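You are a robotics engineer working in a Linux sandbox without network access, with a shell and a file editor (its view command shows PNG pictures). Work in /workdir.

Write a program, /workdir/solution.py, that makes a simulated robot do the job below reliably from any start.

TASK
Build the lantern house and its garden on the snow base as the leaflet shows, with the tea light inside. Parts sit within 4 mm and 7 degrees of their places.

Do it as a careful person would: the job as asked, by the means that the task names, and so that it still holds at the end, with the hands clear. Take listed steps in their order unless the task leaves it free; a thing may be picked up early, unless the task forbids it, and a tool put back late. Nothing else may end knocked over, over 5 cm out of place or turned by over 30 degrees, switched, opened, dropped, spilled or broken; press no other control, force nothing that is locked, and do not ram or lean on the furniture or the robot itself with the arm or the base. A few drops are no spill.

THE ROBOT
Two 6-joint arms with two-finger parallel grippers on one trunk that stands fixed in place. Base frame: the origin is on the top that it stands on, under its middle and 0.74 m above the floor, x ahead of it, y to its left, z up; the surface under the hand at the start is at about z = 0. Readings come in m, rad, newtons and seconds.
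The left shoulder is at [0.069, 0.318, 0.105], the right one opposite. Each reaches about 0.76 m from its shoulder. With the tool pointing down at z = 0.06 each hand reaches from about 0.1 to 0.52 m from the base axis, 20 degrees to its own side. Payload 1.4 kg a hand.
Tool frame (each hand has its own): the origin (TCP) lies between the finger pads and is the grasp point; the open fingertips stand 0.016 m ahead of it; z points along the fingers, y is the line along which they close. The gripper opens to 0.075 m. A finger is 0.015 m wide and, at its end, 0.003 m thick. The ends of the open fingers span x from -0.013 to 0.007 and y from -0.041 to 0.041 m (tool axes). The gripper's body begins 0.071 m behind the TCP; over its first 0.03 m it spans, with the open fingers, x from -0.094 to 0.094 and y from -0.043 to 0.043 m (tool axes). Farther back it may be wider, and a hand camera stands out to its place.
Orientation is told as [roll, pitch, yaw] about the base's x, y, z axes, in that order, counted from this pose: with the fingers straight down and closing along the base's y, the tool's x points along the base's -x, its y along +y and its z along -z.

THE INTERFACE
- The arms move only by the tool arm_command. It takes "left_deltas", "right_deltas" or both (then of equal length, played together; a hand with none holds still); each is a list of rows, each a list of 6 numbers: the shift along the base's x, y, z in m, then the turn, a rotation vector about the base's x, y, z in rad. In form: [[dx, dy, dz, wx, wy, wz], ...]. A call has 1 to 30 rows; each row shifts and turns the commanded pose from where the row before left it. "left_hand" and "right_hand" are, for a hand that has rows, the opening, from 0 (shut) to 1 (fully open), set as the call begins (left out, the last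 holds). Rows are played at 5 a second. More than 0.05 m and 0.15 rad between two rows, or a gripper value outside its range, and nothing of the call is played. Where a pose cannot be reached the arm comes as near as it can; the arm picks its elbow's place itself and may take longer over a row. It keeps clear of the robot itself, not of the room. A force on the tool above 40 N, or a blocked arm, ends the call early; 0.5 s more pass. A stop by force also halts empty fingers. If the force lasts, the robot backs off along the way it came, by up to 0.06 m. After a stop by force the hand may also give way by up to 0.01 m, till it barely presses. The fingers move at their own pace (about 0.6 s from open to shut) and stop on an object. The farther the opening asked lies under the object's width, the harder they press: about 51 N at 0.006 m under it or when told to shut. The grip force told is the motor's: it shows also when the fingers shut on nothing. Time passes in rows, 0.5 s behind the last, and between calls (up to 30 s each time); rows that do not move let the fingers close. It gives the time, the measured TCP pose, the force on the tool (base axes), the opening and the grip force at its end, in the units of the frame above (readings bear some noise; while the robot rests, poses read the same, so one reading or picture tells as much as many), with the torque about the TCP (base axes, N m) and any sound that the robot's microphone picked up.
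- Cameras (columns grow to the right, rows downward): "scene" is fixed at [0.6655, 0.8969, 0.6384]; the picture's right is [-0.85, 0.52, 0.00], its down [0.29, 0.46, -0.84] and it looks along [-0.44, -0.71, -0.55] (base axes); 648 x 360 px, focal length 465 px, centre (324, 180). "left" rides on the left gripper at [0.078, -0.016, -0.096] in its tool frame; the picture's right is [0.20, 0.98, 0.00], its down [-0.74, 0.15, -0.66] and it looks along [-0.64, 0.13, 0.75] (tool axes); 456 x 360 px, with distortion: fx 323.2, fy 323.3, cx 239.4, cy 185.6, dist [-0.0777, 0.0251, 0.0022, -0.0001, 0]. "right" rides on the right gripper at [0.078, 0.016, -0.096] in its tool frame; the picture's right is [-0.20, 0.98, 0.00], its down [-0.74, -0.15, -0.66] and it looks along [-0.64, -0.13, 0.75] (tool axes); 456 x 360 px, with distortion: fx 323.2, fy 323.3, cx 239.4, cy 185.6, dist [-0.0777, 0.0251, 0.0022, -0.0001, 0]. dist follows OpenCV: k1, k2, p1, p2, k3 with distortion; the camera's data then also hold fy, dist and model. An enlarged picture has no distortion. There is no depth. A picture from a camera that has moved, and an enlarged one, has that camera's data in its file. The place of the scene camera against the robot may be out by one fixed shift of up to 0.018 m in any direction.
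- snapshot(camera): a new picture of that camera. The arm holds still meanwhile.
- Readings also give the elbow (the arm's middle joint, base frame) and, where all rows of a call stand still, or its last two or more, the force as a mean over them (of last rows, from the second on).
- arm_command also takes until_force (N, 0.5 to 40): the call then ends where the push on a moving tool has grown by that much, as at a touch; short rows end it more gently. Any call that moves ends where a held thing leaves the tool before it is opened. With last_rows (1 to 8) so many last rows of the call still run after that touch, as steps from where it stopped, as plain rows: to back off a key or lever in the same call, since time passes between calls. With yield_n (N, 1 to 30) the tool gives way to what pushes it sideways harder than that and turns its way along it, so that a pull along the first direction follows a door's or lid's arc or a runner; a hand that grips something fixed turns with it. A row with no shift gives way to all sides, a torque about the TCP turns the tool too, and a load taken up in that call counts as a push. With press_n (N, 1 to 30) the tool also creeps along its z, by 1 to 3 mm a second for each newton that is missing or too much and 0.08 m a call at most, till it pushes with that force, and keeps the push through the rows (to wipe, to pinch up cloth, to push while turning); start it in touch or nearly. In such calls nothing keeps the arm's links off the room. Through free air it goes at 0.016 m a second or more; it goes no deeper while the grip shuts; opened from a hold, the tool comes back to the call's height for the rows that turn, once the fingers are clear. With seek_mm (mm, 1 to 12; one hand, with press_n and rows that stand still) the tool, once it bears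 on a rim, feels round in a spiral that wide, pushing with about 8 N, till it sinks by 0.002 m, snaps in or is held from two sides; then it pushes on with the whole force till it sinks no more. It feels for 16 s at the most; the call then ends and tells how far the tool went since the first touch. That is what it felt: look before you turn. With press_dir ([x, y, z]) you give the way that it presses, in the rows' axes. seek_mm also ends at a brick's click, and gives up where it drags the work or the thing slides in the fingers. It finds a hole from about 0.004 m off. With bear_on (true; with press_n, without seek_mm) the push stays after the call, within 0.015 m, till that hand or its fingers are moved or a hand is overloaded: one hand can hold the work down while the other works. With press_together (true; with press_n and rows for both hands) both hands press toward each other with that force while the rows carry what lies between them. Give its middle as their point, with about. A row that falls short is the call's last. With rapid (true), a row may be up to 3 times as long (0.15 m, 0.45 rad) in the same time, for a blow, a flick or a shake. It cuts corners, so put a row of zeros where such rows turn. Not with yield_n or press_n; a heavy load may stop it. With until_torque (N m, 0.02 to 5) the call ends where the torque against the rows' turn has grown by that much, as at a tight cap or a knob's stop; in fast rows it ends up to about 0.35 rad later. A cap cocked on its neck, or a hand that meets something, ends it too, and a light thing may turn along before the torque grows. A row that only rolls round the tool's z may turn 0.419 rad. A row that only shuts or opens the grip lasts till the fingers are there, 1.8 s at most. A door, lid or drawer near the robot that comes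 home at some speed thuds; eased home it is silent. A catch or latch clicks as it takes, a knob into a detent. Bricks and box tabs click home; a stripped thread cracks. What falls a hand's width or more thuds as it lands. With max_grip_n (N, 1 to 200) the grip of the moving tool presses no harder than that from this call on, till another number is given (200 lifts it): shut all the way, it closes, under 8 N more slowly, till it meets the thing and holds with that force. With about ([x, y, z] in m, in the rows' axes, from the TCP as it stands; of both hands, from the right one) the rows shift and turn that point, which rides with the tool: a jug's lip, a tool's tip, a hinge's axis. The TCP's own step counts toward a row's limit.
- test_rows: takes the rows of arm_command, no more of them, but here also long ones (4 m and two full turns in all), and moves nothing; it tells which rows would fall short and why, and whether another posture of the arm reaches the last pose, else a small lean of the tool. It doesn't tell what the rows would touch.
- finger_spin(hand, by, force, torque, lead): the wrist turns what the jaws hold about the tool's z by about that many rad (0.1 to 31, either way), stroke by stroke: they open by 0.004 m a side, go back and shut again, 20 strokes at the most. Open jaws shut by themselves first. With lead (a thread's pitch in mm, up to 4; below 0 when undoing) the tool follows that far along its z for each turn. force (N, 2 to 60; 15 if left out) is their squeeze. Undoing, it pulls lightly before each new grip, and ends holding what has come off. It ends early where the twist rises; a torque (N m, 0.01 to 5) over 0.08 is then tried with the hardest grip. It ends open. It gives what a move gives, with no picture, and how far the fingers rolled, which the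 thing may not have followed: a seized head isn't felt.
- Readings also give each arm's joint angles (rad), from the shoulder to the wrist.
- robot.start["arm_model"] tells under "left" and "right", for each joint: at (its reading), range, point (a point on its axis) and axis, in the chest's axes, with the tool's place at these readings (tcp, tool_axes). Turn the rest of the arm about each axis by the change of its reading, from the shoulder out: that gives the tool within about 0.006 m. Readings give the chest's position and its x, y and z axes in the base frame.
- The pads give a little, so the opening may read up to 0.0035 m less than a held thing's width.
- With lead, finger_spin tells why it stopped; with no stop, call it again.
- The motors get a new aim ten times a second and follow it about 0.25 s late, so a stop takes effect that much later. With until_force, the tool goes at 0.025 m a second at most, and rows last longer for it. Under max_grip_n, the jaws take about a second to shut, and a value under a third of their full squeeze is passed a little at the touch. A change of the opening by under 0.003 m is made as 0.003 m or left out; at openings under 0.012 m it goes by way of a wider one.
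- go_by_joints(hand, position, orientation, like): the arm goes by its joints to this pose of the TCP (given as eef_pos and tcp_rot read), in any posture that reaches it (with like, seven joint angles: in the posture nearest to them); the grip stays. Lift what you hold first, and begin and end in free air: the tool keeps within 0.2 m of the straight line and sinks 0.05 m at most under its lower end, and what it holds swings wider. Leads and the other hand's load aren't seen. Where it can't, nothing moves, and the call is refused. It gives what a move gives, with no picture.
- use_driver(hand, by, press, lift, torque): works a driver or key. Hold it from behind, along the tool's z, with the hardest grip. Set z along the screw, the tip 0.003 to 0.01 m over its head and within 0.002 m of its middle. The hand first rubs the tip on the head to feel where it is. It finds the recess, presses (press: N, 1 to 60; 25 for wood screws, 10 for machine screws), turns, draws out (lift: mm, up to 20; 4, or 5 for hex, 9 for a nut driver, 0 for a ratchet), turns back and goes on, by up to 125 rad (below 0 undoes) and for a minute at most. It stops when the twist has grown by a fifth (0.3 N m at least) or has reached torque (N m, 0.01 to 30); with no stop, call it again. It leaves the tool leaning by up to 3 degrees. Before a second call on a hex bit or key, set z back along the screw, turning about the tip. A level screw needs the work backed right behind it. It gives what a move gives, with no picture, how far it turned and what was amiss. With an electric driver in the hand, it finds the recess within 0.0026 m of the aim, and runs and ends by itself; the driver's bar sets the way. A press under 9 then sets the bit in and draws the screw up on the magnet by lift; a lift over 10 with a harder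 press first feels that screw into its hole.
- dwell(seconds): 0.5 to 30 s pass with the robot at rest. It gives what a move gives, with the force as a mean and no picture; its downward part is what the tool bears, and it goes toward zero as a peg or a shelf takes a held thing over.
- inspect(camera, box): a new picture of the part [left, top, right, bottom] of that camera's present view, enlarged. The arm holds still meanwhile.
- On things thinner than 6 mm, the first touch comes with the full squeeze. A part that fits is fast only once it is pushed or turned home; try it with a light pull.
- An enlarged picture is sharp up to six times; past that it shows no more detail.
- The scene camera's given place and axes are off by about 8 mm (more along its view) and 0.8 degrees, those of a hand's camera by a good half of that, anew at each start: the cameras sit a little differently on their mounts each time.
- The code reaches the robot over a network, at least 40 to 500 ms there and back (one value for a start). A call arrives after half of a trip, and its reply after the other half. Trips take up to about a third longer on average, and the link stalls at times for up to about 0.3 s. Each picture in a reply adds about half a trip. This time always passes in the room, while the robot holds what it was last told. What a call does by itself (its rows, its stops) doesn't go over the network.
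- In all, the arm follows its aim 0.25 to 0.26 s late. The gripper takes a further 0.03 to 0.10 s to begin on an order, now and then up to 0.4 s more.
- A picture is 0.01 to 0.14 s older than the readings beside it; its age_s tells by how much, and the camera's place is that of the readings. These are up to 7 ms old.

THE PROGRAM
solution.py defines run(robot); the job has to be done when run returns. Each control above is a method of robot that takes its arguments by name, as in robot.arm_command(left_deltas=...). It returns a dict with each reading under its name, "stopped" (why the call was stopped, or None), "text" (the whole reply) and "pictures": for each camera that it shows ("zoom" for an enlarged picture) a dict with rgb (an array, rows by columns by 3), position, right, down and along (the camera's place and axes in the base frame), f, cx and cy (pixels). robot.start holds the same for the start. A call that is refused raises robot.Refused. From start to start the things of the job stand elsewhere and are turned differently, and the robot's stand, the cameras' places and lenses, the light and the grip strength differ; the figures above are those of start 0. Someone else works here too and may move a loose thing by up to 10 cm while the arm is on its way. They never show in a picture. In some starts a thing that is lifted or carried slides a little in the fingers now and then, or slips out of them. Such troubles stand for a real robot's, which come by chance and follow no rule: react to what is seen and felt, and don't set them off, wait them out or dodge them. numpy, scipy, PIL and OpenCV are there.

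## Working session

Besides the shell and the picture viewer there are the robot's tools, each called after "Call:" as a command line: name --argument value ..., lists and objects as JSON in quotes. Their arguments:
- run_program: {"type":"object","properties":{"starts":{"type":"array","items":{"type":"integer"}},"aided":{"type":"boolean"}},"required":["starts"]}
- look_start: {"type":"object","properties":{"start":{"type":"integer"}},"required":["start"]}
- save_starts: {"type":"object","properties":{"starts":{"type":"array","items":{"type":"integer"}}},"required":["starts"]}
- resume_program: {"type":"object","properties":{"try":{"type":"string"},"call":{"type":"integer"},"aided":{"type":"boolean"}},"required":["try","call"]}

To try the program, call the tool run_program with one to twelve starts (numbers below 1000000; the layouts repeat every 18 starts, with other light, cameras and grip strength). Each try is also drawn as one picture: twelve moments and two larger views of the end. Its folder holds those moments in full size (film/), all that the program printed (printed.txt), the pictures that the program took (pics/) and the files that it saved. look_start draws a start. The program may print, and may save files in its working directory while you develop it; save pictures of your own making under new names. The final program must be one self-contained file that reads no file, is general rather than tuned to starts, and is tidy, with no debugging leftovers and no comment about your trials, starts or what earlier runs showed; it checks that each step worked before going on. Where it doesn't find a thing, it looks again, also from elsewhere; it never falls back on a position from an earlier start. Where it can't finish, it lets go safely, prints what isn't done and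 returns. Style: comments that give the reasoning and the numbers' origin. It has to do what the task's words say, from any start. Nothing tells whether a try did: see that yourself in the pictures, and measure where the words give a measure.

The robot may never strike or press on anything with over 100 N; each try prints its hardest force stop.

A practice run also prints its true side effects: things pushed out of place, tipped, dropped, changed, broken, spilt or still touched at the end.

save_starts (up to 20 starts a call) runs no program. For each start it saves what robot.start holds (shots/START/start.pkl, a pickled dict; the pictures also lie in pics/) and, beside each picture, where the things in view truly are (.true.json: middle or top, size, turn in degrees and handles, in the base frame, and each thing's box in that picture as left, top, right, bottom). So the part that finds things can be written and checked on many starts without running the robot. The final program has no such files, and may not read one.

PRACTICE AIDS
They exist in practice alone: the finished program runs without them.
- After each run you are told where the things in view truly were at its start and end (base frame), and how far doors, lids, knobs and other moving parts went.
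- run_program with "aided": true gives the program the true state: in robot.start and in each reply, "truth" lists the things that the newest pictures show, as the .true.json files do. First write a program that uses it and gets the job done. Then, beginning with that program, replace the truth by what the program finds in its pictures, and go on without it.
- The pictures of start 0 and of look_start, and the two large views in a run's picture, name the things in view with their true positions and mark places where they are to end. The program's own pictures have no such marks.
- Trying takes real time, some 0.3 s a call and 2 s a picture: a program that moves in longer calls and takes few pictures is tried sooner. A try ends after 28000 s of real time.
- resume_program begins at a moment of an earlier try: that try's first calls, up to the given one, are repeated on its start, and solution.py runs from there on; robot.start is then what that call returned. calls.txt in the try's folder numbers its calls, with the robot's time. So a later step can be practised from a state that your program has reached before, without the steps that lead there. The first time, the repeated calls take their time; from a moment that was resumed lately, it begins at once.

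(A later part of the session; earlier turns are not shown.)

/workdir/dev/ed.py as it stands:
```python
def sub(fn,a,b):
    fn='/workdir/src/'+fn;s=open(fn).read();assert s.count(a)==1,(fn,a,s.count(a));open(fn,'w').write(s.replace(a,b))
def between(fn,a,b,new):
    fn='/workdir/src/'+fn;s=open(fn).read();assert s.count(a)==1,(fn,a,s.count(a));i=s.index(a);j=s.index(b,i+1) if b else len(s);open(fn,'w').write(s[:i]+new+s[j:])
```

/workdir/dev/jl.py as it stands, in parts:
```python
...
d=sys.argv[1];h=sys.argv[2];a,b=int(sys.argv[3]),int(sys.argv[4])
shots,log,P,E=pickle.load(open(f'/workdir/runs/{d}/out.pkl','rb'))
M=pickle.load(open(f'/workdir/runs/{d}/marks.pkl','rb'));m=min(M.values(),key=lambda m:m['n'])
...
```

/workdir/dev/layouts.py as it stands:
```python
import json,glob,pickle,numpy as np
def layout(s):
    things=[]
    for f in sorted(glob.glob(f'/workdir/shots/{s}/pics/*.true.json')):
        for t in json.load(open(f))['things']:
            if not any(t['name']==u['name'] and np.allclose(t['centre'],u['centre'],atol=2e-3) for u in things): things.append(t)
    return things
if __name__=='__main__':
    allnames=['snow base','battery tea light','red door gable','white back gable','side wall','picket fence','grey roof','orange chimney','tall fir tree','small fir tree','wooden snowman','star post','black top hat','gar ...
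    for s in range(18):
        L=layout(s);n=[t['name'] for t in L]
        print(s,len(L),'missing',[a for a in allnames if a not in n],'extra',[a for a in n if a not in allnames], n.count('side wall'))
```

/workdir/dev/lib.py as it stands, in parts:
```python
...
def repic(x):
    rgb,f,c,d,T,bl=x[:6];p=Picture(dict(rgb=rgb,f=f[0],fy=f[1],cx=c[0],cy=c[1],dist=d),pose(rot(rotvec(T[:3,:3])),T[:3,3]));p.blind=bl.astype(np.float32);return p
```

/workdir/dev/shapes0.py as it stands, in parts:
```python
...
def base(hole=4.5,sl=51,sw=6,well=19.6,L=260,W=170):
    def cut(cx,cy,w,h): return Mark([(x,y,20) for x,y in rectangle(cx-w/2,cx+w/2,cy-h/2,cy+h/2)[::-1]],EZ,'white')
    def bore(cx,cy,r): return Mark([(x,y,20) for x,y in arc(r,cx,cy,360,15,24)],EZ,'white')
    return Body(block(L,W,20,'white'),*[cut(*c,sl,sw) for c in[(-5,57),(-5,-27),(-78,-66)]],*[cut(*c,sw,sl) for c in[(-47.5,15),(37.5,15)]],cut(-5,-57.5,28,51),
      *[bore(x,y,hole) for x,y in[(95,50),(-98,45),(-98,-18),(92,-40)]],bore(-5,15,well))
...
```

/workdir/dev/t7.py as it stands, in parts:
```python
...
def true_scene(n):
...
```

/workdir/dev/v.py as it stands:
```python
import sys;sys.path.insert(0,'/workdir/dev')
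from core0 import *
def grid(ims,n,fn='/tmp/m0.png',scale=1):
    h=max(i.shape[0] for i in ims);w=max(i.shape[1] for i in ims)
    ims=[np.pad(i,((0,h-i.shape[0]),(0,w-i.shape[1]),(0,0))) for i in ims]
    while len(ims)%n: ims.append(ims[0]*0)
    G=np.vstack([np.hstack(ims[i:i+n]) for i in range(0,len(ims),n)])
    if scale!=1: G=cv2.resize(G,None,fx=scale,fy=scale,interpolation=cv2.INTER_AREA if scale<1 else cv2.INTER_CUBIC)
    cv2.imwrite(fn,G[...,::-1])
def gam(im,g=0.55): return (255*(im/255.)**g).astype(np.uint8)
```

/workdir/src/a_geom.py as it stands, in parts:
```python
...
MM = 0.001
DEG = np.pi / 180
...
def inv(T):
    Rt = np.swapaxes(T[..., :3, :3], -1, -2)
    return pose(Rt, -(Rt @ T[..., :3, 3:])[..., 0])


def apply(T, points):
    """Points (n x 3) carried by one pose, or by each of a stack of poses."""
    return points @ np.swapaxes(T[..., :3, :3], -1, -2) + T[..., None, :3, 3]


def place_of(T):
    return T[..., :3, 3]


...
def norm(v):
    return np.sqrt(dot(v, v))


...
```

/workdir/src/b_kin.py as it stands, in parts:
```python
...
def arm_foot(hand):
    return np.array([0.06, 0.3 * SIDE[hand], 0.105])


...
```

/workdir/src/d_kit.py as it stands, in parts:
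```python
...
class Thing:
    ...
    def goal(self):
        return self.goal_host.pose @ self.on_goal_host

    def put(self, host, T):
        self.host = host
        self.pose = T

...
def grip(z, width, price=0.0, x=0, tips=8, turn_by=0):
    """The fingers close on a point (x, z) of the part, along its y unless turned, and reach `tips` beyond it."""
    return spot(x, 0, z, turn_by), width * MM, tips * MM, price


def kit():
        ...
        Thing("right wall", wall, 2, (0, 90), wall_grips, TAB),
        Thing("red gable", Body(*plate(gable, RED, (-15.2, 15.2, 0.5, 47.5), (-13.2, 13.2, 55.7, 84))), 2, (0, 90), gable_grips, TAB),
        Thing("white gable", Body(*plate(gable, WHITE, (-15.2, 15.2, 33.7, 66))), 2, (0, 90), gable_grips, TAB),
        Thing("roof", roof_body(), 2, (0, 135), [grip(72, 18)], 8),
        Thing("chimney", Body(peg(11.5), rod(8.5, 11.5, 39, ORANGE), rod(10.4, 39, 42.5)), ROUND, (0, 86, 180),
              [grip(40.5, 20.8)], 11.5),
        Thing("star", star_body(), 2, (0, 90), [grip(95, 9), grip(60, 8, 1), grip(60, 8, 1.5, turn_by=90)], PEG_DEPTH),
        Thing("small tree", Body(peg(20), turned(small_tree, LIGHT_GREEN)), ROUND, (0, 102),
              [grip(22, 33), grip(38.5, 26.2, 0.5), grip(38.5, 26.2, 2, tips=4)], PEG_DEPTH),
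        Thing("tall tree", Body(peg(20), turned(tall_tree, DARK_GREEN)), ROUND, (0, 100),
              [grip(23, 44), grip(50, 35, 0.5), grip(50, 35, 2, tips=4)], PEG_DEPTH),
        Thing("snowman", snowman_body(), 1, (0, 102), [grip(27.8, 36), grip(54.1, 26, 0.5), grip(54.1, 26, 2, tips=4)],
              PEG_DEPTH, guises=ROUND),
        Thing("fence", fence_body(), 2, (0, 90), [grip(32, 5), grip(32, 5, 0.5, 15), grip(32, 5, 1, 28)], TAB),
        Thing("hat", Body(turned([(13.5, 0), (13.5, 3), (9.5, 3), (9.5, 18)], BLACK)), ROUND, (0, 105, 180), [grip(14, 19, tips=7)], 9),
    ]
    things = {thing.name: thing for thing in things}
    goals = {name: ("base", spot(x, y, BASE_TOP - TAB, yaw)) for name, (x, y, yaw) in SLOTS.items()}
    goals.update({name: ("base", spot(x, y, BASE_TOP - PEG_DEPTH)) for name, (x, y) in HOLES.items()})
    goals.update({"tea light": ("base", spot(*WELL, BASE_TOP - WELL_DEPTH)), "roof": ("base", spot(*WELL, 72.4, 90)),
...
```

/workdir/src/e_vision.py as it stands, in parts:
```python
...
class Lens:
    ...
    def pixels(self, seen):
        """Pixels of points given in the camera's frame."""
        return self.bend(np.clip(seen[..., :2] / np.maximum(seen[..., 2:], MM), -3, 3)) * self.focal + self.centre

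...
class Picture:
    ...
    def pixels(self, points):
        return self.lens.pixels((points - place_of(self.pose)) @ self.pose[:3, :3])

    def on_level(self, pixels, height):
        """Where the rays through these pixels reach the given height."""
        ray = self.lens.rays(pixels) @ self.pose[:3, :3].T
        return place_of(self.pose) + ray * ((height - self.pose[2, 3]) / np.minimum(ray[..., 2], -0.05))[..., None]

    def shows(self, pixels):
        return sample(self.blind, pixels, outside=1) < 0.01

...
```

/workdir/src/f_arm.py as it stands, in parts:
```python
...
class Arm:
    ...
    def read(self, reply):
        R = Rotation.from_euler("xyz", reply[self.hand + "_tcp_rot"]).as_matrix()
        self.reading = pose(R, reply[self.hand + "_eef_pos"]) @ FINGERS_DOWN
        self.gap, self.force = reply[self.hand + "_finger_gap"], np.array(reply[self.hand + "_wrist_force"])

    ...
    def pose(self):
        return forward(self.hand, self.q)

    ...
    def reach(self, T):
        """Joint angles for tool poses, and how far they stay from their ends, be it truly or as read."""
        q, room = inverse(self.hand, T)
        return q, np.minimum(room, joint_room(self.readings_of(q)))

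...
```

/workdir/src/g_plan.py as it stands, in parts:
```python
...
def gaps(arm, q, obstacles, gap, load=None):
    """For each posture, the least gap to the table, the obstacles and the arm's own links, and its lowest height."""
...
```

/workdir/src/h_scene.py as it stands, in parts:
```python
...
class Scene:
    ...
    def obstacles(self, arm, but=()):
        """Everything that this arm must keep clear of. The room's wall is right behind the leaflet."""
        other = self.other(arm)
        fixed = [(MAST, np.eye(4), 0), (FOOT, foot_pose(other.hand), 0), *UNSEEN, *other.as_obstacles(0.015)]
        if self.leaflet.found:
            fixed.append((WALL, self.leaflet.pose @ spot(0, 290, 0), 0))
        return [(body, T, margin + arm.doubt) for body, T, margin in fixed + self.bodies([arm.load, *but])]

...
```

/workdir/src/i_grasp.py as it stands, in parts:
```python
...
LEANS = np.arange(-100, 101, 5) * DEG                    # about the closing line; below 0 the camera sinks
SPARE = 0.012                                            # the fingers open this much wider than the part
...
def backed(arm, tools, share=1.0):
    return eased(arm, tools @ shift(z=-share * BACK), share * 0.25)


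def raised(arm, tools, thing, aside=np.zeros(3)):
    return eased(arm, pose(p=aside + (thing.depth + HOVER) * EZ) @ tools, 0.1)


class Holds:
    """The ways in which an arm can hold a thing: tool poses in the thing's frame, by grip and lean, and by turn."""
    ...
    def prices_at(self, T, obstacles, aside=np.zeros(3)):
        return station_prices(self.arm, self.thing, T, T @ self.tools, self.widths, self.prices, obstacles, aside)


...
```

View /tmp/m0.png

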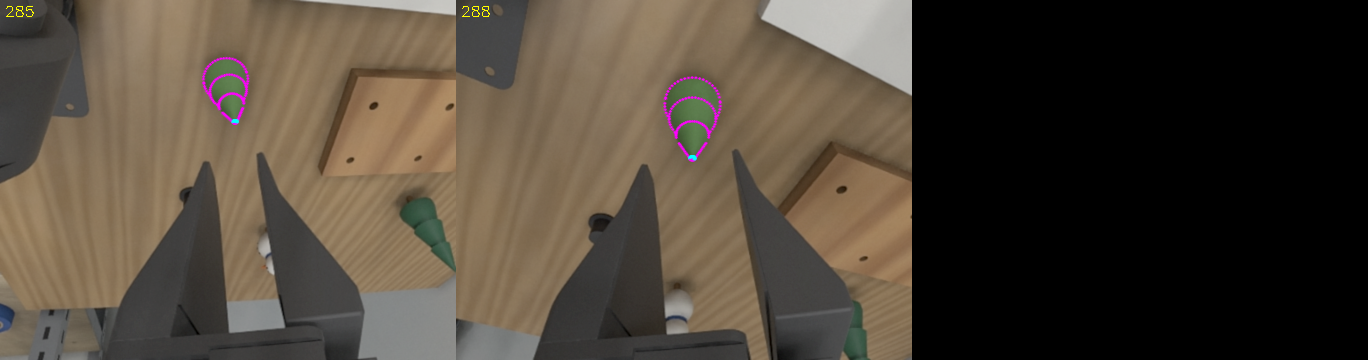

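```bash
cd /workdir; cat > dev/w.py <<'E'
from lib import *
# w.py run x y z : crops of all shots that show this point
d=sys.argv[1];shots,log,P,E=pickle.load(open(f'/workdir/runs/{d}/out.pkl','rb'));pt=np.array([list(map(float,sys.argv[2:5]))]);ims=[]
for i,x in enumerate(shots):
    p=repic(x);px=p.pixels(pt)
    if p.shows(px)[0] and apply(inv(p.pose),pt)[0,2]>0:
        u,v=px[0].astype(int);im=np.pad(gam(p.rgb,0.75),((60,60),(60,60),(0,0)))[v:v+120,u:u+120];im=cv2.resize(im,None,fx=2,fy=2,interpolation=cv2.INTER_CUBIC)
        cv2.putText(im,f'{i} {x[6][0]} {norm(pt[0]-p.pose[:3,3]):.2f}',(4,16),0,0.5,(255,255,0),1);ims.append(im)
print(len(shots),len(ims));grid(ims,6)
E
python dev/w.py 026_start4 0.154 -0.4 0.009
```

```text
36 4
```

View /tmp/m0.png

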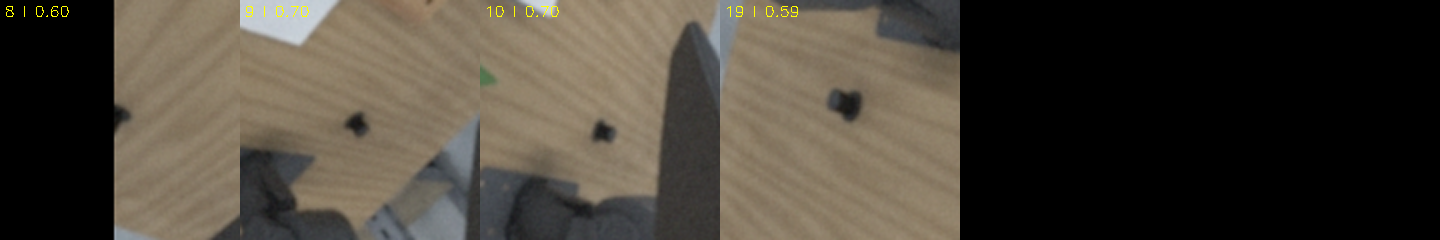

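```bash
cd /workdir; python - <<'E'
import sys;sys.path.insert(0,'dev')
from lib import *
shots,log,P,E=pickle.load(open('runs/026_start4/out.pkl','rb'))
ims=[]
for i,x in enumerate(shots):
    p=repic(x);print(i,x[6],p.pose[:3,3].round(2),p.on_level(np.array([228.,150]),0).round(2))
    im=cv2.resize(gam(p.rgb,0.75),None,fx=.5,fy=.5,interpolation=cv2.INTER_AREA);cv2.putText(im,f'{i} {x[6][0]}',(4,16),0,0.5,(255,255,0),1);ims.append(im)
grid(ims,8)
print({k:place_of(T).round(3) for k,T in P.items()});print([e[0].round(3) for e in E])
for t in layout(4):print(t['name'],t['centre'],t['yaw'])
E
```

```text
0 left [0.16 0.16 0.49] [0.46 0.19 0.  ]
1 left [0.1  0.14 0.49] [0.4  0.06 0.  ]
2 left [0.05 0.13 0.49] [ 0.29 -0.04  0.  ]
3 right [ 0.22 -0.28  0.47] [ 0.37 -0.5   0.  ]
4 right [ 0.19 -0.2   0.47] [ 0.43 -0.33  0.  ]
5 right [ 0.13 -0.15  0.47] [ 0.39 -0.14  0.  ]
6 right [ 0.05 -0.14  0.47] [ 0.28 -0.    0.  ]
7 left [ 0.25 -0.03  0.4 ] [ 0.37 -0.19  0.  ]
8 left [0.13 0.15 0.25] [ 0.34 -0.1   0.  ]
9 left [0.37 0.2  0.29] [ 0.21 -0.24  0.  ]
10 left [0.15 0.24 0.29] [ 0.23 -0.15  0.  ]
11 right [ 0.29 -0.12  0.29] [ 0.28 -0.01  0.  ]
12 right [ 0.16 -0.26  0.26] [ 0.39 -0.07  0.  ]
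13 right [ 0.04 -0.09  0.29] [0.28 0.01 0.  ]
14 right [ 0.06 -0.18  0.3 ] [ 0.3  -0.06  0.  ]
15 right [ 0.26 -0.06  0.34] [0.39 0.15 0.  ]
16 right [ 0.29 -0.14  0.3 ] [ 0.37 -0.33  0.  ]
17 right [ 0.28 -0.1   0.3 ] [ 0.52 -0.2   0.  ]
18 right [ 0.33 -0.3   0.29] [ 0.46 -0.52  0.  ]
19 left [0.17 0.12 0.29] [ 0.2  -0.11  0.  ]
20 left [ 0.31 -0.01  0.26] [0.53 0.02 0.  ]
21 right [ 0.38 -0.34  0.28] [ 0.67 -0.29  0.  ]
22 right [ 0.33 -0.29  0.24] [ 0.37 -0.49  0.  ]
23 left [0.35 0.32 0.25] [0.26 0.49 0.  ]
24 right [-0.19 -0.36  0.29] [-0.14 -0.41  0.  ]
25 right [ 0.24 -0.01  0.24] [ 0.17  0.43 -0.  ]
26 right [ 0.12 -0.15  0.26] [ 0.49 -0.13  0.  ]
27 right [ 0.31 -0.24  0.35] [ 0.56 -0.13  0.  ]
28 right [ 0.19 -0.03  0.26] [ 0.49 -0.07  0.  ]
29 right [ 0.27 -0.02  0.37] [ 0.53 -0.04  0.  ]
30 right [0.   0.04 0.4 ] [0.05 0.18 0.  ]
31 right [ 0.32 -0.04  0.4 ] [ 0.5 -0.   0. ]
32 right [ 0.24 -0.35  0.27] [ 0.51 -0.12  0.  ]
33 right [0.15 0.19 0.24] [0.39 0.11 0.  ]
34 right [0.07 0.06 0.28] [0.37 0.05 0.  ]
35 right [ 0.3  -0.4   0.29] [ 0.57 -0.17  0.  ]
{'base': array([ 0.304, -0.07 ,  0.   ]), 'leaflet': array([ 0.637, -0.073,  0.009]), 'rack': array([ 0.291,  0.195, -0.001]), 'garden block': array([ 0.386, -0.286, -0.001]), 'tea light': array([ 0.475,  0.008, -0.001]), 'left wall': array([0.237, 0.169, 0.006]), 'right wall': array([0.287, 0.193, 0.006]), 'red gable': array([0.336, 0.216, 0.006]), 'white gable': array([0.386, 0.24 , 0.006]), 'roof': array([ 0.473, -0.124, -0.004]), 'chimney': array([ 0.361, -0.443, -0.001]), 'star': array([ 0.385, -0.321,  0.005]), 'small tree': array([ 0.15 , -0.076, -0.   ]), 'tall tree': array([ 0.435, -0.459, -0.002]), 'snowman': array([ 0.528, -0.336,  0.031]), 'fence': array([0.188, 0.145, 0.006])}
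[array([ 0.025,  0.001, -0.017, -0.005,  0.029,  0.034,  0.032,  0.032,  0.002, -0.006, -0.002,  0.003,  0.001, -0.004]), array([ 0.   , -0.005, -0.008,  0.025,  0.053, -0.066,  0.065,  0.032,  0.004,  0.001,  0.002, -0.002,  0.005,  0.002])]
snow base [0.305, -0.064, 0.01] -88.0
battery tea light [0.478, 0.017, 0.019] -135.0
red door gable [0.335, 0.221, 0.066] -64.0
white back gable [0.384, 0.245, 0.066] -64.0
side wall [0.237, 0.172, 0.043] -64.0
side wall [0.286, 0.196, 0.043] -64.0
picket fence [0.187, 0.147, 0.029] -64.0
grey roof [0.475, -0.115, 0.04] 95.0
orange chimney [0.371, -0.433, 0.021] 167.0
tall fir tree [0.443, -0.446, 0.055] -104.0
small fir tree [0.157, -0.072, 0.038] -39.0
wooden snowman [0.563, -0.322, 0.038] 106.0
star post [0.39, -0.31, 0.063] -90.0
black top hat [0.154, -0.4, 0.009] 152.0
wall block [0.29, 0.198, 0.008] -64.0
garden block [0.39, -0.275, 0.008] -90.0
```

View /tmp/m0.png

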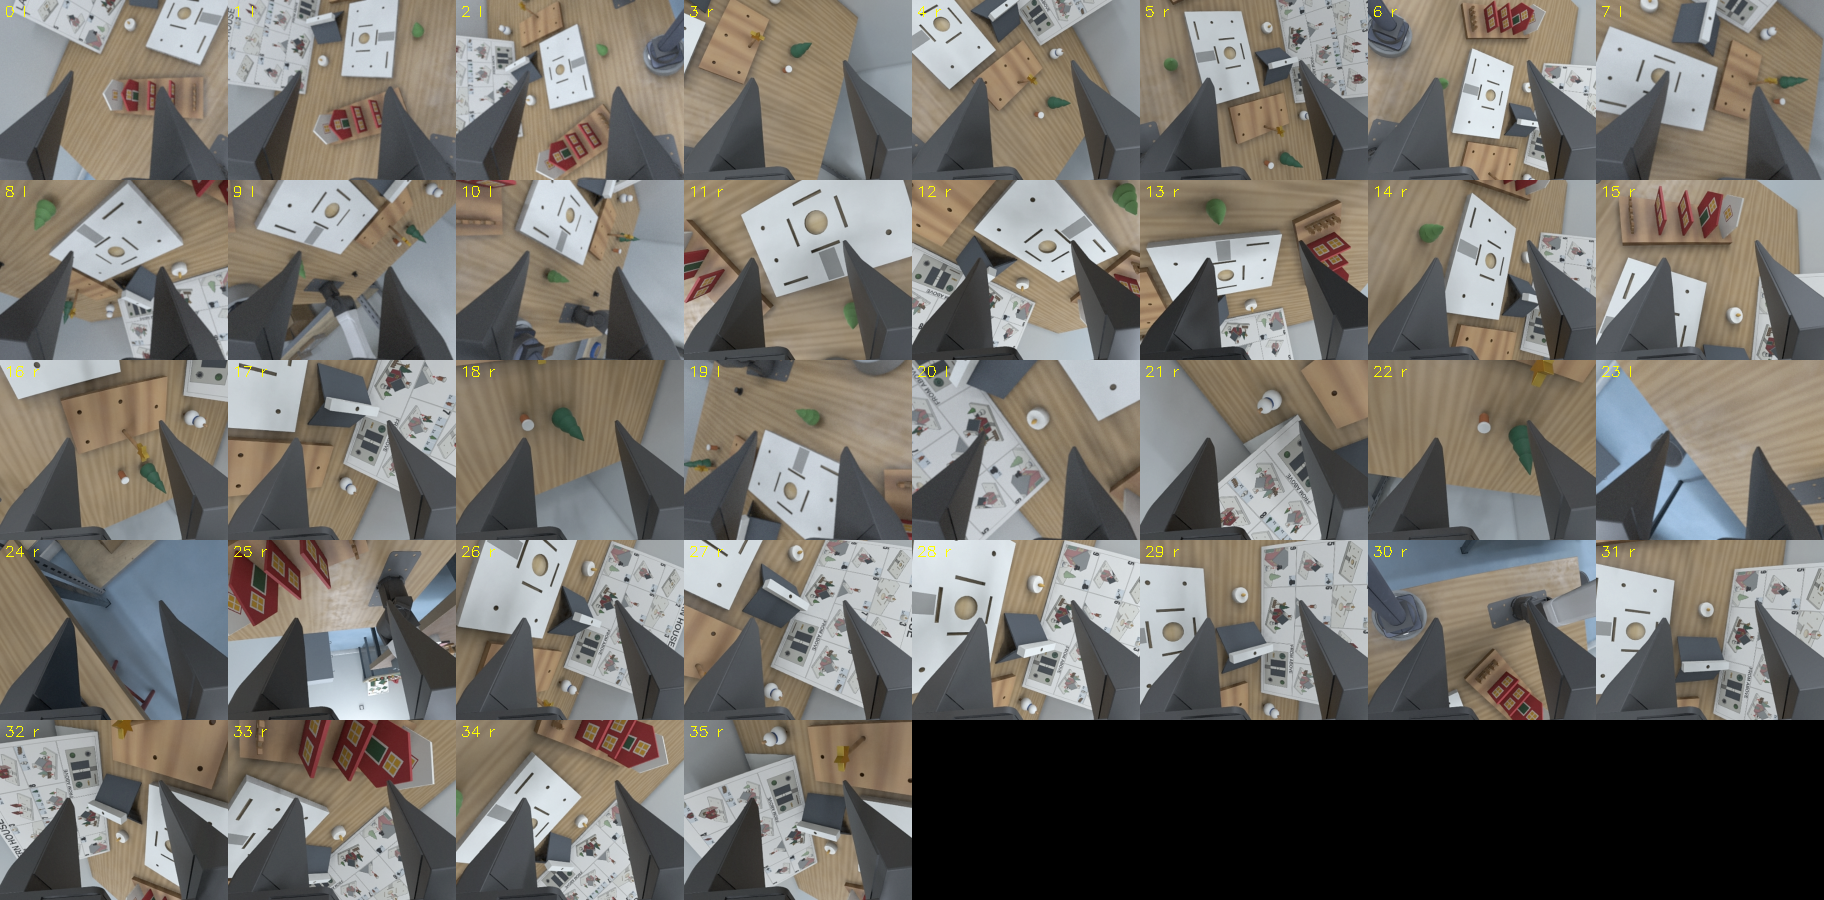

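```bash
cd /workdir; cat dev/off.py dev/t7.py dev/fake.py; ls runs | tr '\n' ' '
```

```text
# rebuild a Scene from a saved survey
from lib import *
from fake import Fake
def rundir(n): return f'/workdir/runs/{"010" if n<9 else "011"}_start{n}'
def rebuild(n):
    shots,truth,B,L,E=pickle.load(open(rundir(n)+'/out.pkl','rb'))
    R=Fake(n);Shot.sight_fingers=lambda s:[];sc=Scene(R)
    for a,(e,m) in zip(sc.arms,E): a.errors,a.nominal_mount,a.doubt=e,m,0;a.reading=forward(a.hand,a.readings_of(sc.parking[a]))
    for x in shots:
        rgb,f,c,d,T,bl,hand,q,gap,reading=x;a=sc.arms[HANDS.index(hand)];C=reading@a.nominal_mount
        keep=a.reading;a.reading=reading
        s=Shot(a,dict(rgb=rgb,f=f[0],fy=f[1],cx=c[0],cy=c[1],dist=d,position=C[:3,3],right=C[:3,0],down=C[:3,1],along=C[:3,2]))
        if hasattr(sc,'robot_lumps'): s.robot_lumps=sc.robot_lumps()
        a.reading=keep;sc.shots.append(s)
    sc.base.pose=B;sc.leaflet.pose=L
    P={}
    for t in truth:
        nm=NAMES.get(t['name'])
        if nm: P[nm]=t
    walls=sorted([t for t in truth if t['name']=='side wall'],key=lambda t:norm(np.array(t['centre'])-P['red gable']['centre']))
    P['right wall'],P['left wall']=walls[0],walls[-1]
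    M=B@inv(standing(*P['base']['centre'][:2],0,P['base']['yaw']*DEG))
    return sc,{k:(apply(M,np.array([t['centre']]))[0],t['yaw']*DEG+yaw_of(M),t['tilt']) for k,t in P.items()}
def show(sc,ks,names=None,s=1.0,n=3):
    ims=[]
    for k in ks:
        im=cv2.resize(gam(sc.shots[k].rgb,0.8),None,fx=s,fy=s,interpolation=cv2.INTER_CUBIC)
        for t in sc.things.values():
            if t.found and (names is None or t.name in names): overlay(sc.shots[k],t.body,t.pose,s=s,im=im)
        ims.append(im)
    grid(ims,n)
if __name__=='__main__':
    sc,P=rebuild(int(sys.argv[1]));grid([cv2.resize(s.rgb.astype(np.uint8),(266,210),interpolation=cv2.INTER_AREA) for s in sc.shots],5)
from off import *
def true_scene(n):
    sc,P=rebuild(n);K=sc.things
    for k,(c,yaw,tilt) in P.items():
        t=K[k]
        if k in('base','leaflet'):continue
        if k=='roof':yaw+=np.pi/2
        T=standing(c[0],c[1],0,yaw)
        if tilt>45: T=T@turn(2,np.pi/2)@t.rests[1];T=pose(p=(c-apply(T,(t.body.middle*[0,0,1])[None])[0])*[1,1,0])@T
        t.pose=T@shift(z=0.0065*(k in SLOTS or k=='star'))
    if not K['rack'].found:K['rack'].pose=K['right wall'].pose@spot(0,5,-6.5)
    return sc
if __name__=='__main__':
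  for n in [int(x) for x in sys.argv[1:]] or range(18):
    sc=true_scene(n);out=[];t0=time.time()
    for t in sc.things.values():
        if not t.grips:continue
        if t.found:
          best=(np.inf,'X');info=''
          for a in sc.arms:
            H=Holds(a,t);ob=sc.obstacles(a,[t]);pk=H.prices_at(t.pose,ob);pl=H.prices_at(t.goal,ob,t.goal_host.pose[:3,:3]@t.aside)
            tot=pk+(pl.min(1,keepdims=True) if len(t.turns)>1 else pl);i=np.unravel_index(tot.argmin(),tot.shape)
            info+=f'{a.hand[0]}{pk.min():.0f},{pl.min():.0f}'
            if tot[i]<best[0]:best=(tot[i],f'{a.hand[0]}{"abc"[i[0]//len(LEANS)]}{LEANS[i[0]%len(LEANS)]/DEG:.0f}')
          out.append(f'{t.name[:2]+t.name[-2:]} {best[1]}:{best[0]:.1f}'+(f'[{info}]' if best[0]>6 else ''))
        t.put(t.goal_host,t.goal)
    print(n,' '.join(out),round(time.time()-t0))
# kinematic stand-in, no pictures
from lib import *
class Fake:
    def __init__(s,n):
        s.start=pickle.load(open(f'/workdir/shots/{n}/start.pkl','rb'));s.r=dict(s.start);s.rows=0
        s.T={h:pose(Rotation.from_euler('xyz',s.r[h+'_tcp_rot']).as_matrix(),s.r[h+'_eef_pos'])@FINGERS_DOWN for h in HANDS}
    def arm_command(s,**kw):
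        for h in HANDS:
            for row in kw.get(h+'_deltas',[]):
                assert norm(row[:3])<=0.05 and norm(row[3:])<=0.15,row
                s.T[h]=stepped(s.T[h],row);s.rows+=1
            if h+'_hand' in kw:s.r[h+'_finger_gap']=kw[h+'_hand']*0.075
            s.r[h+'_eef_pos']=s.T[h][:3,3];s.r[h+'_tcp_rot']=Rotation.from_matrix((s.T[h]@FINGERS_DOWN)[:3,:3]).as_euler('xyz')
        s.r['text']='';s.r['stopped']=None;return s.r
    def snapshot(s,camera):
        h=camera;st=s.start;M=inv(pose(Rotation.from_euler('xyz',st[h+'_tcp_rot']).as_matrix(),st[h+'_eef_pos'])@FINGERS_DOWN)@cam_T(st['pictures'][h]);C=s.T[h]@M
        return dict(pictures={h:{**st['pictures'][h],'position':C[:3,3],'right':C[:3,0],'down':C[:3,1],'along':C[:3,2]}})
if __name__=='__main__':
  for n in(0,8,5,16):
    R=Fake(n);t=time.time();sc=Scene(R);P=true_poses(layout(n));sc.first_sweep();sc.base.pose=P['base'];sc.leaflet.pose=P['leaflet']
    def sb(shot): sc.sightings.append(type('S',(),dict(arm=shot.arm,q=shot.q))())
    sc.sight_base=sb;print(n,len(sc.sightings),len(sc.shots),R.rows,round(time.time()-t,1))
    for a in sc.arms: sc.calibrate_arm(a);print(a.hand,len(sc.sighted(a)),R.rows,round(time.time()-t,1),[round(float(norm(place_of(s.pose)-place_of(P['base']))),2) for s in sc.shots[-4:]])
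    for k in range(3): sc.look_around(sc.table_points(),sc.shots)
    print([s.arm.hand for s in sc.shots[-3:]],R.rows,round(time.time()-t,1))
002_start0 003_start11 003_start12 003_start26 003_start8 004_start2 005_start13 006_start15 006_start17 007_start14 007_start8 008_start0 008_start1 008_start3 008_start5 009_start0 009_start11 009_start2 009_start5 010_start0 010_start1 010_start2 010_start3 010_start4 010_start5 010_start6 010_start7 010_start8 011_start10 011_start11 011_start12 011_start13 011_start14 011_start15 011_start16 011_start17 011_start9 012_start1 013_start1 014_start1 015_start0 016_start0 017_start0 018_start1 019_start1 020_start1 021_start1 022_start1 023_start1 024_start1 025_start1 025_start4 026_start1 026_start4 
```

```bash
cd /workdir/dev; python - <<'E'
from ed import *
sub('d_kit.py','[grip(22, 33), grip(38.5, 26.2, 0.5), grip(38.5, 26.2, 2, tips=4)]','[grip(22, 33, tips=5), grip(38.5, 26.2, 5, tips=3)]')
sub('d_kit.py','[grip(23, 44), grip(50, 35, 0.5), grip(50, 35, 2, tips=4)]','[grip(23, 44, tips=5), grip(50, 35, 4, tips=4)]')
sub('d_kit.py','[grip(27.8, 36), grip(54.1, 26, 0.5), grip(54.1, 26, 2, tips=4)]','[grip(27.8, 36, tips=7), grip(54.1, 26, 1.5, tips=5)]')
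E
(python t7.py 0 1 2 3 4 5 6 7 8 > /tmp/a.txt &  python t7.py 9 10 11 12 13 14 15 16 17 > /tmp/b.txt; wait); cat /tmp/a.txt /tmp/b.txt | sed 's/ leht[^ ]* / /' | cut -c1-330
```

```text
Traceback (most recent call last):
  File "/workdir/dev/t7.py", line 15, in <module>
    sc=true_scene(n);out=[];t0=time.time()
  File "/workdir/dev/t7.py", line 10, in true_scene
    t.pose=T@shift(z=0.0065*(k in SLOTS or k=='star'))
    ^^^^^^
  File "/workdir/src/d_kit.py", line 103, in pose
    self.on_host = T if self.host is None else inv(self.host.pose) @ T
                                               ~~~^^^^^^^^^^^^^^^^
  File "/workdir/src/a_geom.py", line 54, in inv
    Rt = np.swapaxes(T[..., :3, :3], -1, -2)
                     ~^^^^^^^^^^^^^
TypeError: 'NoneType' object is not subscriptable
Traceback (most recent call last):
  File "/workdir/dev/t7.py", line 15, in <module>
    sc=true_scene(n);out=[];t0=time.time()
  File "/workdir/dev/t7.py", line 10, in true_scene
    t.pose=T@shift(z=0.0065*(k in SLOTS or k=='star'))
    ^^^^^^
  File "/workdir/src/d_kit.py", line 103, in pose
    self.on_host = T if self.host is None else inv(self.host.pose) @ T
                                               ~~~^^^^^^^^^^^^^^^^
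  File "/workdir/src/a_geom.py", line 54, in inv
    Rt = np.swapaxes(T[..., :3, :3], -1, -2)
                     ~^^^^^^^^^^^^^
TypeError: 'NoneType' object is not subscriptable
```

```bash
cd /workdir/dev; python - <<'E'
s=open('t7.py').read()
s=s.replace("        t.pose=T@shift","        t.host=None;t.pose=T@shift").replace("if not K['rack'].found:K['rack'].pose","if not K['rack'].found:K['rack'].pose").replace("out.append(f'{t.name[:2]+t.name[-2:]}","out.append('' if best[0]<4 and t.name[-4:] not in('tree','wman') else f'{t.name[:2]+t.name[-2:]}")
open('t7.py','w').write(s)
E
export OMP_NUM_THREADS=1; (python t7.py 0 1 2 3 4 5 6 7 8 > /tmp/a.txt &  python t7.py 9 10 11 12 13 14 15 16 17 > /tmp/b.txt; wait); cat /tmp/a.txt /tmp/b.txt | tr -s ' ' | cut -c1-330
```

```text
0 star la-25:4.2 smee la0:1.1 taee la15:3.7 snan la0:0.6 11
1 smee ra5:1.0 taee ra5:1.9 snan ra-5:0.3 11
2 smee la0:1.1 taee la15:0.9 snan la10:0.5 fece lc5:10.6[l0,2rinf,inf] 11
3 smee ra10:1.3 taee rb-30:13.9[l12,1r0,9] snan X:inf[linf,0r2,0] 12
4 teht ra10:4.7 smee ra10:1.2 taee rb-5:11.1[linf,1r0,6] snan rb-25:5.7 11
5 smee lb-65:19.1[l0,2r1,2] taee la15:3.6 snan rb15:4.8 11
6 teht la20:4.4 star ra-35:5.5 smee ra-30:6.9[l6,1r4,1] taee la15:1.2 snan ra-45:3.5 10
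7 smee ra5:1.3 taee ra5:1.7 snan X:inf[linf,5r3,0] 10
8 smee ra10:1.2 taee ra5:1.7 snan ra-5:1.1 10
9 smee ra10:1.4 taee rb-10:11.2[linf,1r0,7] snan ra5:0.5 12
10 whle lb-15:4.4 smee ra5:1.1 taee rb-25:11.8[linf,1r0,7] snan ra-35:1.7 fece la-35:4.8 12
11 whle lb-40:4.6 smee la0:0.9 taee la15:1.2 snan X:inf[l1,0r0,3] fece la-25:5.0 10
12 star la-40:6.1[l3,1r1,4] smee ra0:1.1 taee la15:2.9 snan la20:1.0 12
13 smee la10:1.1 taee la15:3.2 snan ra10:1.6 11
14 whle lb-35:5.2 smee ra5:1.3 taee ra10:4.8 snan ra20:0.6 10
15 star ra-30:4.5 smee ra10:1.4 taee rb-35:15.4[linf,1r1,10] snan ra5:0.4 10
16 star ra-25:4.3 smee ra10:1.3 taee rb-30:15.0[linf,1r0,10] snan la15:0.7 11
17 smee ra-20:4.2 taee la-50:6.3[l3,1r0,9] snan ra-25:1.7 fece la-25:4.5 10
```

```bash
cd /workdir/dev; cat > t8.py <<'E'
from t7 import *
for n in [int(x) for x in sys.argv[1:]]:
  for order in (('star','small tree','tall tree'),('tall tree','small tree','star')):
    sc=true_scene(n);K=sc.things;out=[]
    for t in K.values():
        if t.name=='star':break
        if t.grips:t.put(t.goal_host,t.goal)
    for nm in order:
        t=K[nm];best=(np.inf,)
        for a in sc.arms:
            H=Holds(a,t);ob=sc.obstacles(a,[t]);pk=H.prices_at(t.pose,ob);pl=H.prices_at(t.goal,ob)
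            tot=pk+pl.min(1,keepdims=True);i=np.unravel_index(tot.argmin(),tot.shape)
            if tot[i]<best[0]:
                tool=t.goal@H.tools[i[0],pl[i[0]].argmin()];W=np.array([tool,raised(a,tool,t),backed(a,tool)]);q,room=a.reach(W)
                best=(round(float(tot[i]),1),f'{a.hand[0]}{"abc"[i[0]//len(LEANS)]}{LEANS[i[0]%len(LEANS)]/DEG:.0f}',room.min().round(2).item(),(np.minimum(*gaps(a,q,ob,H.widths[i[0]]+SPARE)).min()/MM).round(1).item(),round(float(norm((place_of(tool)-arm_foot(a.hand))[:2])),2))
        if nm!='small tree':out.append((nm,)+best)
        t.put(t.goal_host,t.goal)
    print(n,place_of(sc.base.pose)[:2].round(2),out)
E
export OMP_NUM_THREADS=1; (python t8.py 3 4 9 0 > /tmp/a.txt &  python t8.py 10 15 16 17 > /tmp/b.txt; wait); cat /tmp/a.txt /tmp/b.txt
```

```text
3 [0.3  0.04] [('star', 3.3, 'ra-25', 0.3, 12.2, 0.49), ('tall tree', 13.9, 'rb-30', 0.18, 3.2, 0.52)]
3 [0.3  0.04] [('tall tree', 11.7, 'rb40', 0.18, 6.0, 0.52), ('star', 3.3, 'ra-25', 0.3, 12.2, 0.49)]
4 [ 0.3  -0.07] [('star', 3.4, 'ra-20', 0.3, 15.4, 0.39), ('tall tree', 11.1, 'rb-5', 0.2, 7.0, 0.43)]
4 [ 0.3  -0.07] [('tall tree', 2.5, 'ra15', 0.18, 7.0, 0.44), ('star', 3.4, 'ra-20', 0.3, 15.4, 0.39)]
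9 [ 0.3  -0.03] [('star', 3.9, 'ra-20', 0.22, 15.4, 0.42), ('tall tree', 11.2, 'rb-10', 0.16, 5.7, 0.46)]
9 [ 0.3  -0.03] [('tall tree', 2.9, 'ra35', 0.21, 5.7, 0.46), ('star', 3.9, 'ra-20', 0.22, 15.4, 0.42)]
0 [0.29 0.32] [('star', 4.2, 'la-25', 0.35, 6.4, 0.31), ('tall tree', 3.7, 'la15', 0.22, 7.0, 0.28)]
0 [0.29 0.32] [('tall tree', 3.7, 'la15', 0.22, 7.0, 0.28), ('star', 4.2, 'la-25', 0.35, 6.4, 0.31)]
10 [ 0.31 -0.02] [('star', 3.3, 'ra-20', 0.26, 15.4, 0.44), ('tall tree', 11.8, 'rb-25', 0.21, 5.3, 0.47)]
10 [ 0.31 -0.02] [('tall tree', 5.4, 'ra35', 0.11, 5.6, 0.48), ('star', 3.3, 'ra-20', 0.26, 15.4, 0.44)]
15 [0.31 0.05] [('star', 4.5, 'ra-30', 0.37, 11.2, 0.49), ('tall tree', 15.4, 'rb-35', 0.18, 2.5, 0.53)]
15 [0.31 0.05] [('tall tree', 13.5, 'rb40', 0.19, 6.0, 0.53), ('star', 4.5, 'ra-30', 0.37, 11.2, 0.49)]
16 [0.3  0.04] [('star', 4.3, 'ra-25', 0.28, 12.2, 0.49), ('tall tree', 15.0, 'rb-30', 0.23, 3.2, 0.52)]
16 [0.3  0.04] [('tall tree', 12.2, 'rb40', 0.15, 6.0, 0.52), ('star', 4.3, 'ra-25', 0.28, 12.2, 0.49)]
17 [0.27 0.07] [('star', 3.8, 'ra-25', 0.27, 12.2, 0.49), ('tall tree', 6.3, 'la-50', 0.2, 4.4, 0.27)]
17 [0.27 0.07] [('tall tree', 5.9, 'la-50', 0.33, 4.4, 0.26), ('star', 3.8, 'ra-25', 0.27, 12.2, 0.49)]
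```

```bash
cd /workdir; cat dev/leaf.py | head -30; ls /tmp/*.png /workdir/*.png dev/*.png 2>/dev/null
```

```text
import pickle,numpy as np,cv2,sys
def proj(p,P):
    d=P-p['position']; z=d@p['along']
    return np.stack([p['cx']+p['f']*(d@p['right'])/z,p['cy']+p['f']*(d@p['down'])/z],-1)
outs=[]
for run,c,yaw in [('003_start8',[0.645,-0.15,0.133],-90),('003_start11',[0.556,-0.004,0.133],-135),('003_start12',[0.645,0.12,0.133],-90),('003_start26',[0.645,-0.15,0.133],-90)]:
    o=pickle.load(open(f'runs/{run}/out.pkl','rb'))
    a=np.radians(yaw); ex=np.array([np.cos(a),np.sin(a),0]); ey=np.array([-np.sin(a),np.cos(a),0])
    up=ey*np.sin(np.radians(28))+np.array([0,0,1])*np.cos(np.radians(28))
    c=np.array(c)-ey*0.028
    u,v=np.meshgrid(np.linspace(-0.3,0.3,1500),np.linspace(0.2,-0.2,1000))
    P=c+u[...,None]*ex+v[...,None]*up
    img=np.zeros((1000,1500,3),np.uint8)
    for n,z in o['zooms']:
        if n!='leaf': continue
        uv=proj(z,P).astype(np.float32)
        w=cv2.remap(z['rgb'],uv[...,0],uv[...,1],cv2.INTER_CUBIC)
        m=(uv[...,0]>2)&(uv[...,0]<645)&(uv[...,1]>2)&(uv[...,1]<357)
        img[m]=w[m]
    cv2.imwrite(f'/tmp/leaf_{run}.png',img[...,::-1])
    outs.append(cv2.resize(img,(750,500),interpolation=cv2.INTER_AREA))
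cv2.imwrite('/tmp/m0.png',np.vstack([np.hstack(outs[:2]),np.hstack(outs[2:])])[...,::-1])
/tmp/leaf_003_start11.png
/tmp/leaf_003_start12.png
/tmp/leaf_003_start26.png
/tmp/leaf_003_start8.png
/tmp/m0.png
/tmp/m1.png
/tmp/m2.png
/tmp/p_003_start11.png
/tmp/p_003_start8.png
```

View /tmp/leaf_003_start8.png

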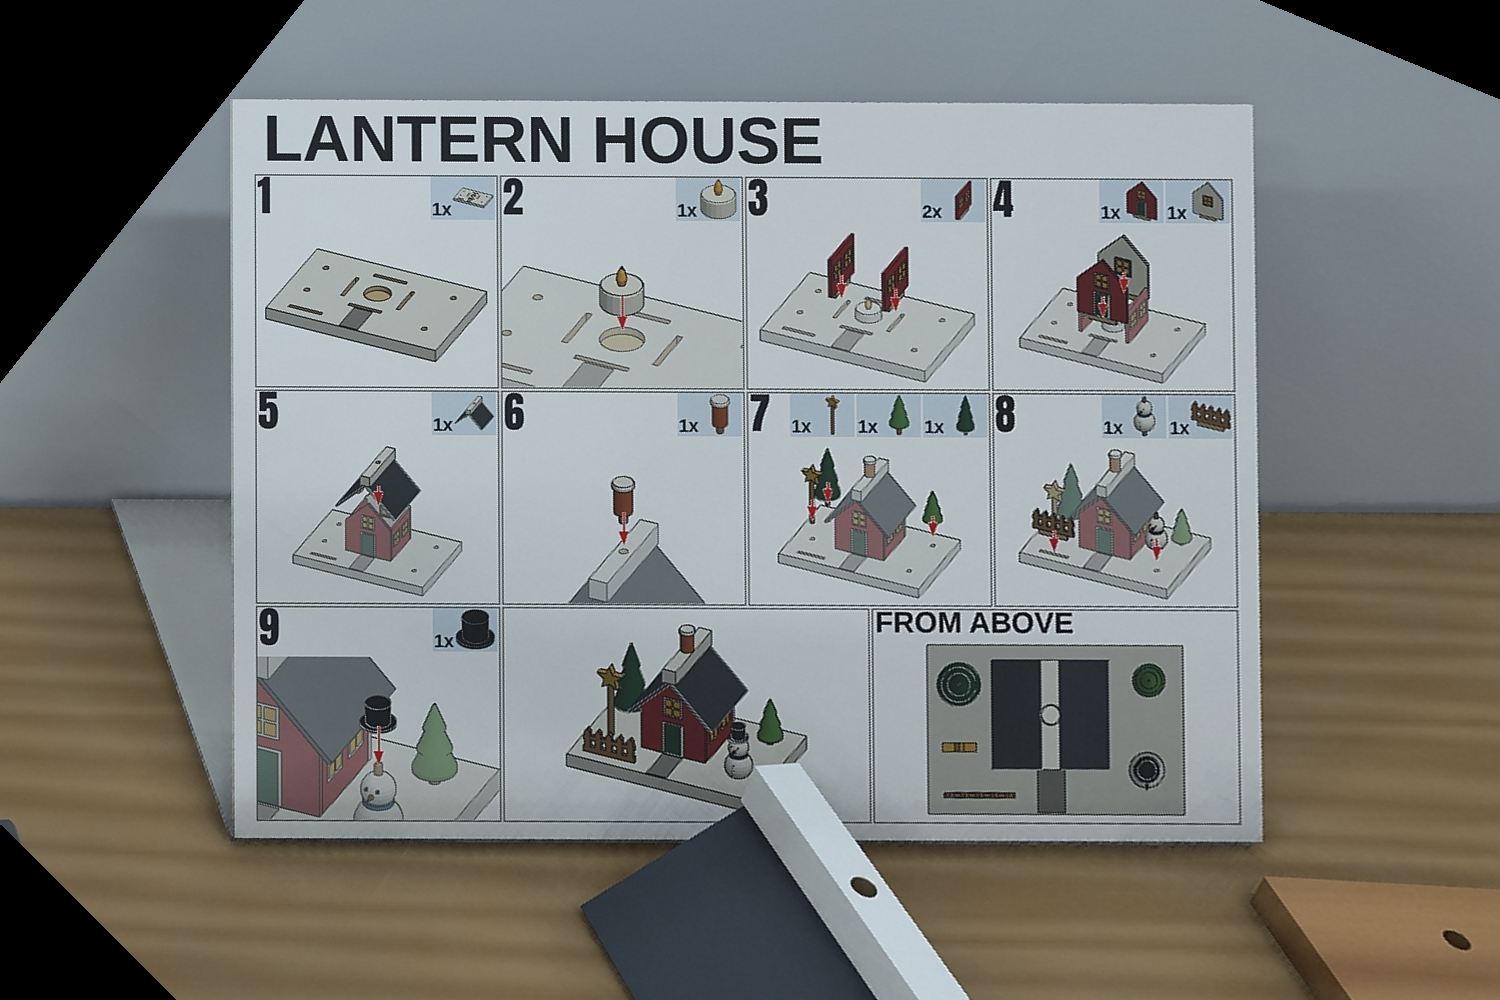

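```bash
cd /workdir; python - <<'E'
import sys;sys.path.insert(0,'dev')
from lib import *
shots,log,P,E=pickle.load(open('runs/026_start4/out.pkl','rb'))
grid([cv2.resize(shots[i][0],None,fx=2,fy=2,interpolation=cv2.INTER_CUBIC) for i in (27,29)],2,'/tmp/m1.png')
E
```

```text
(no output)
```

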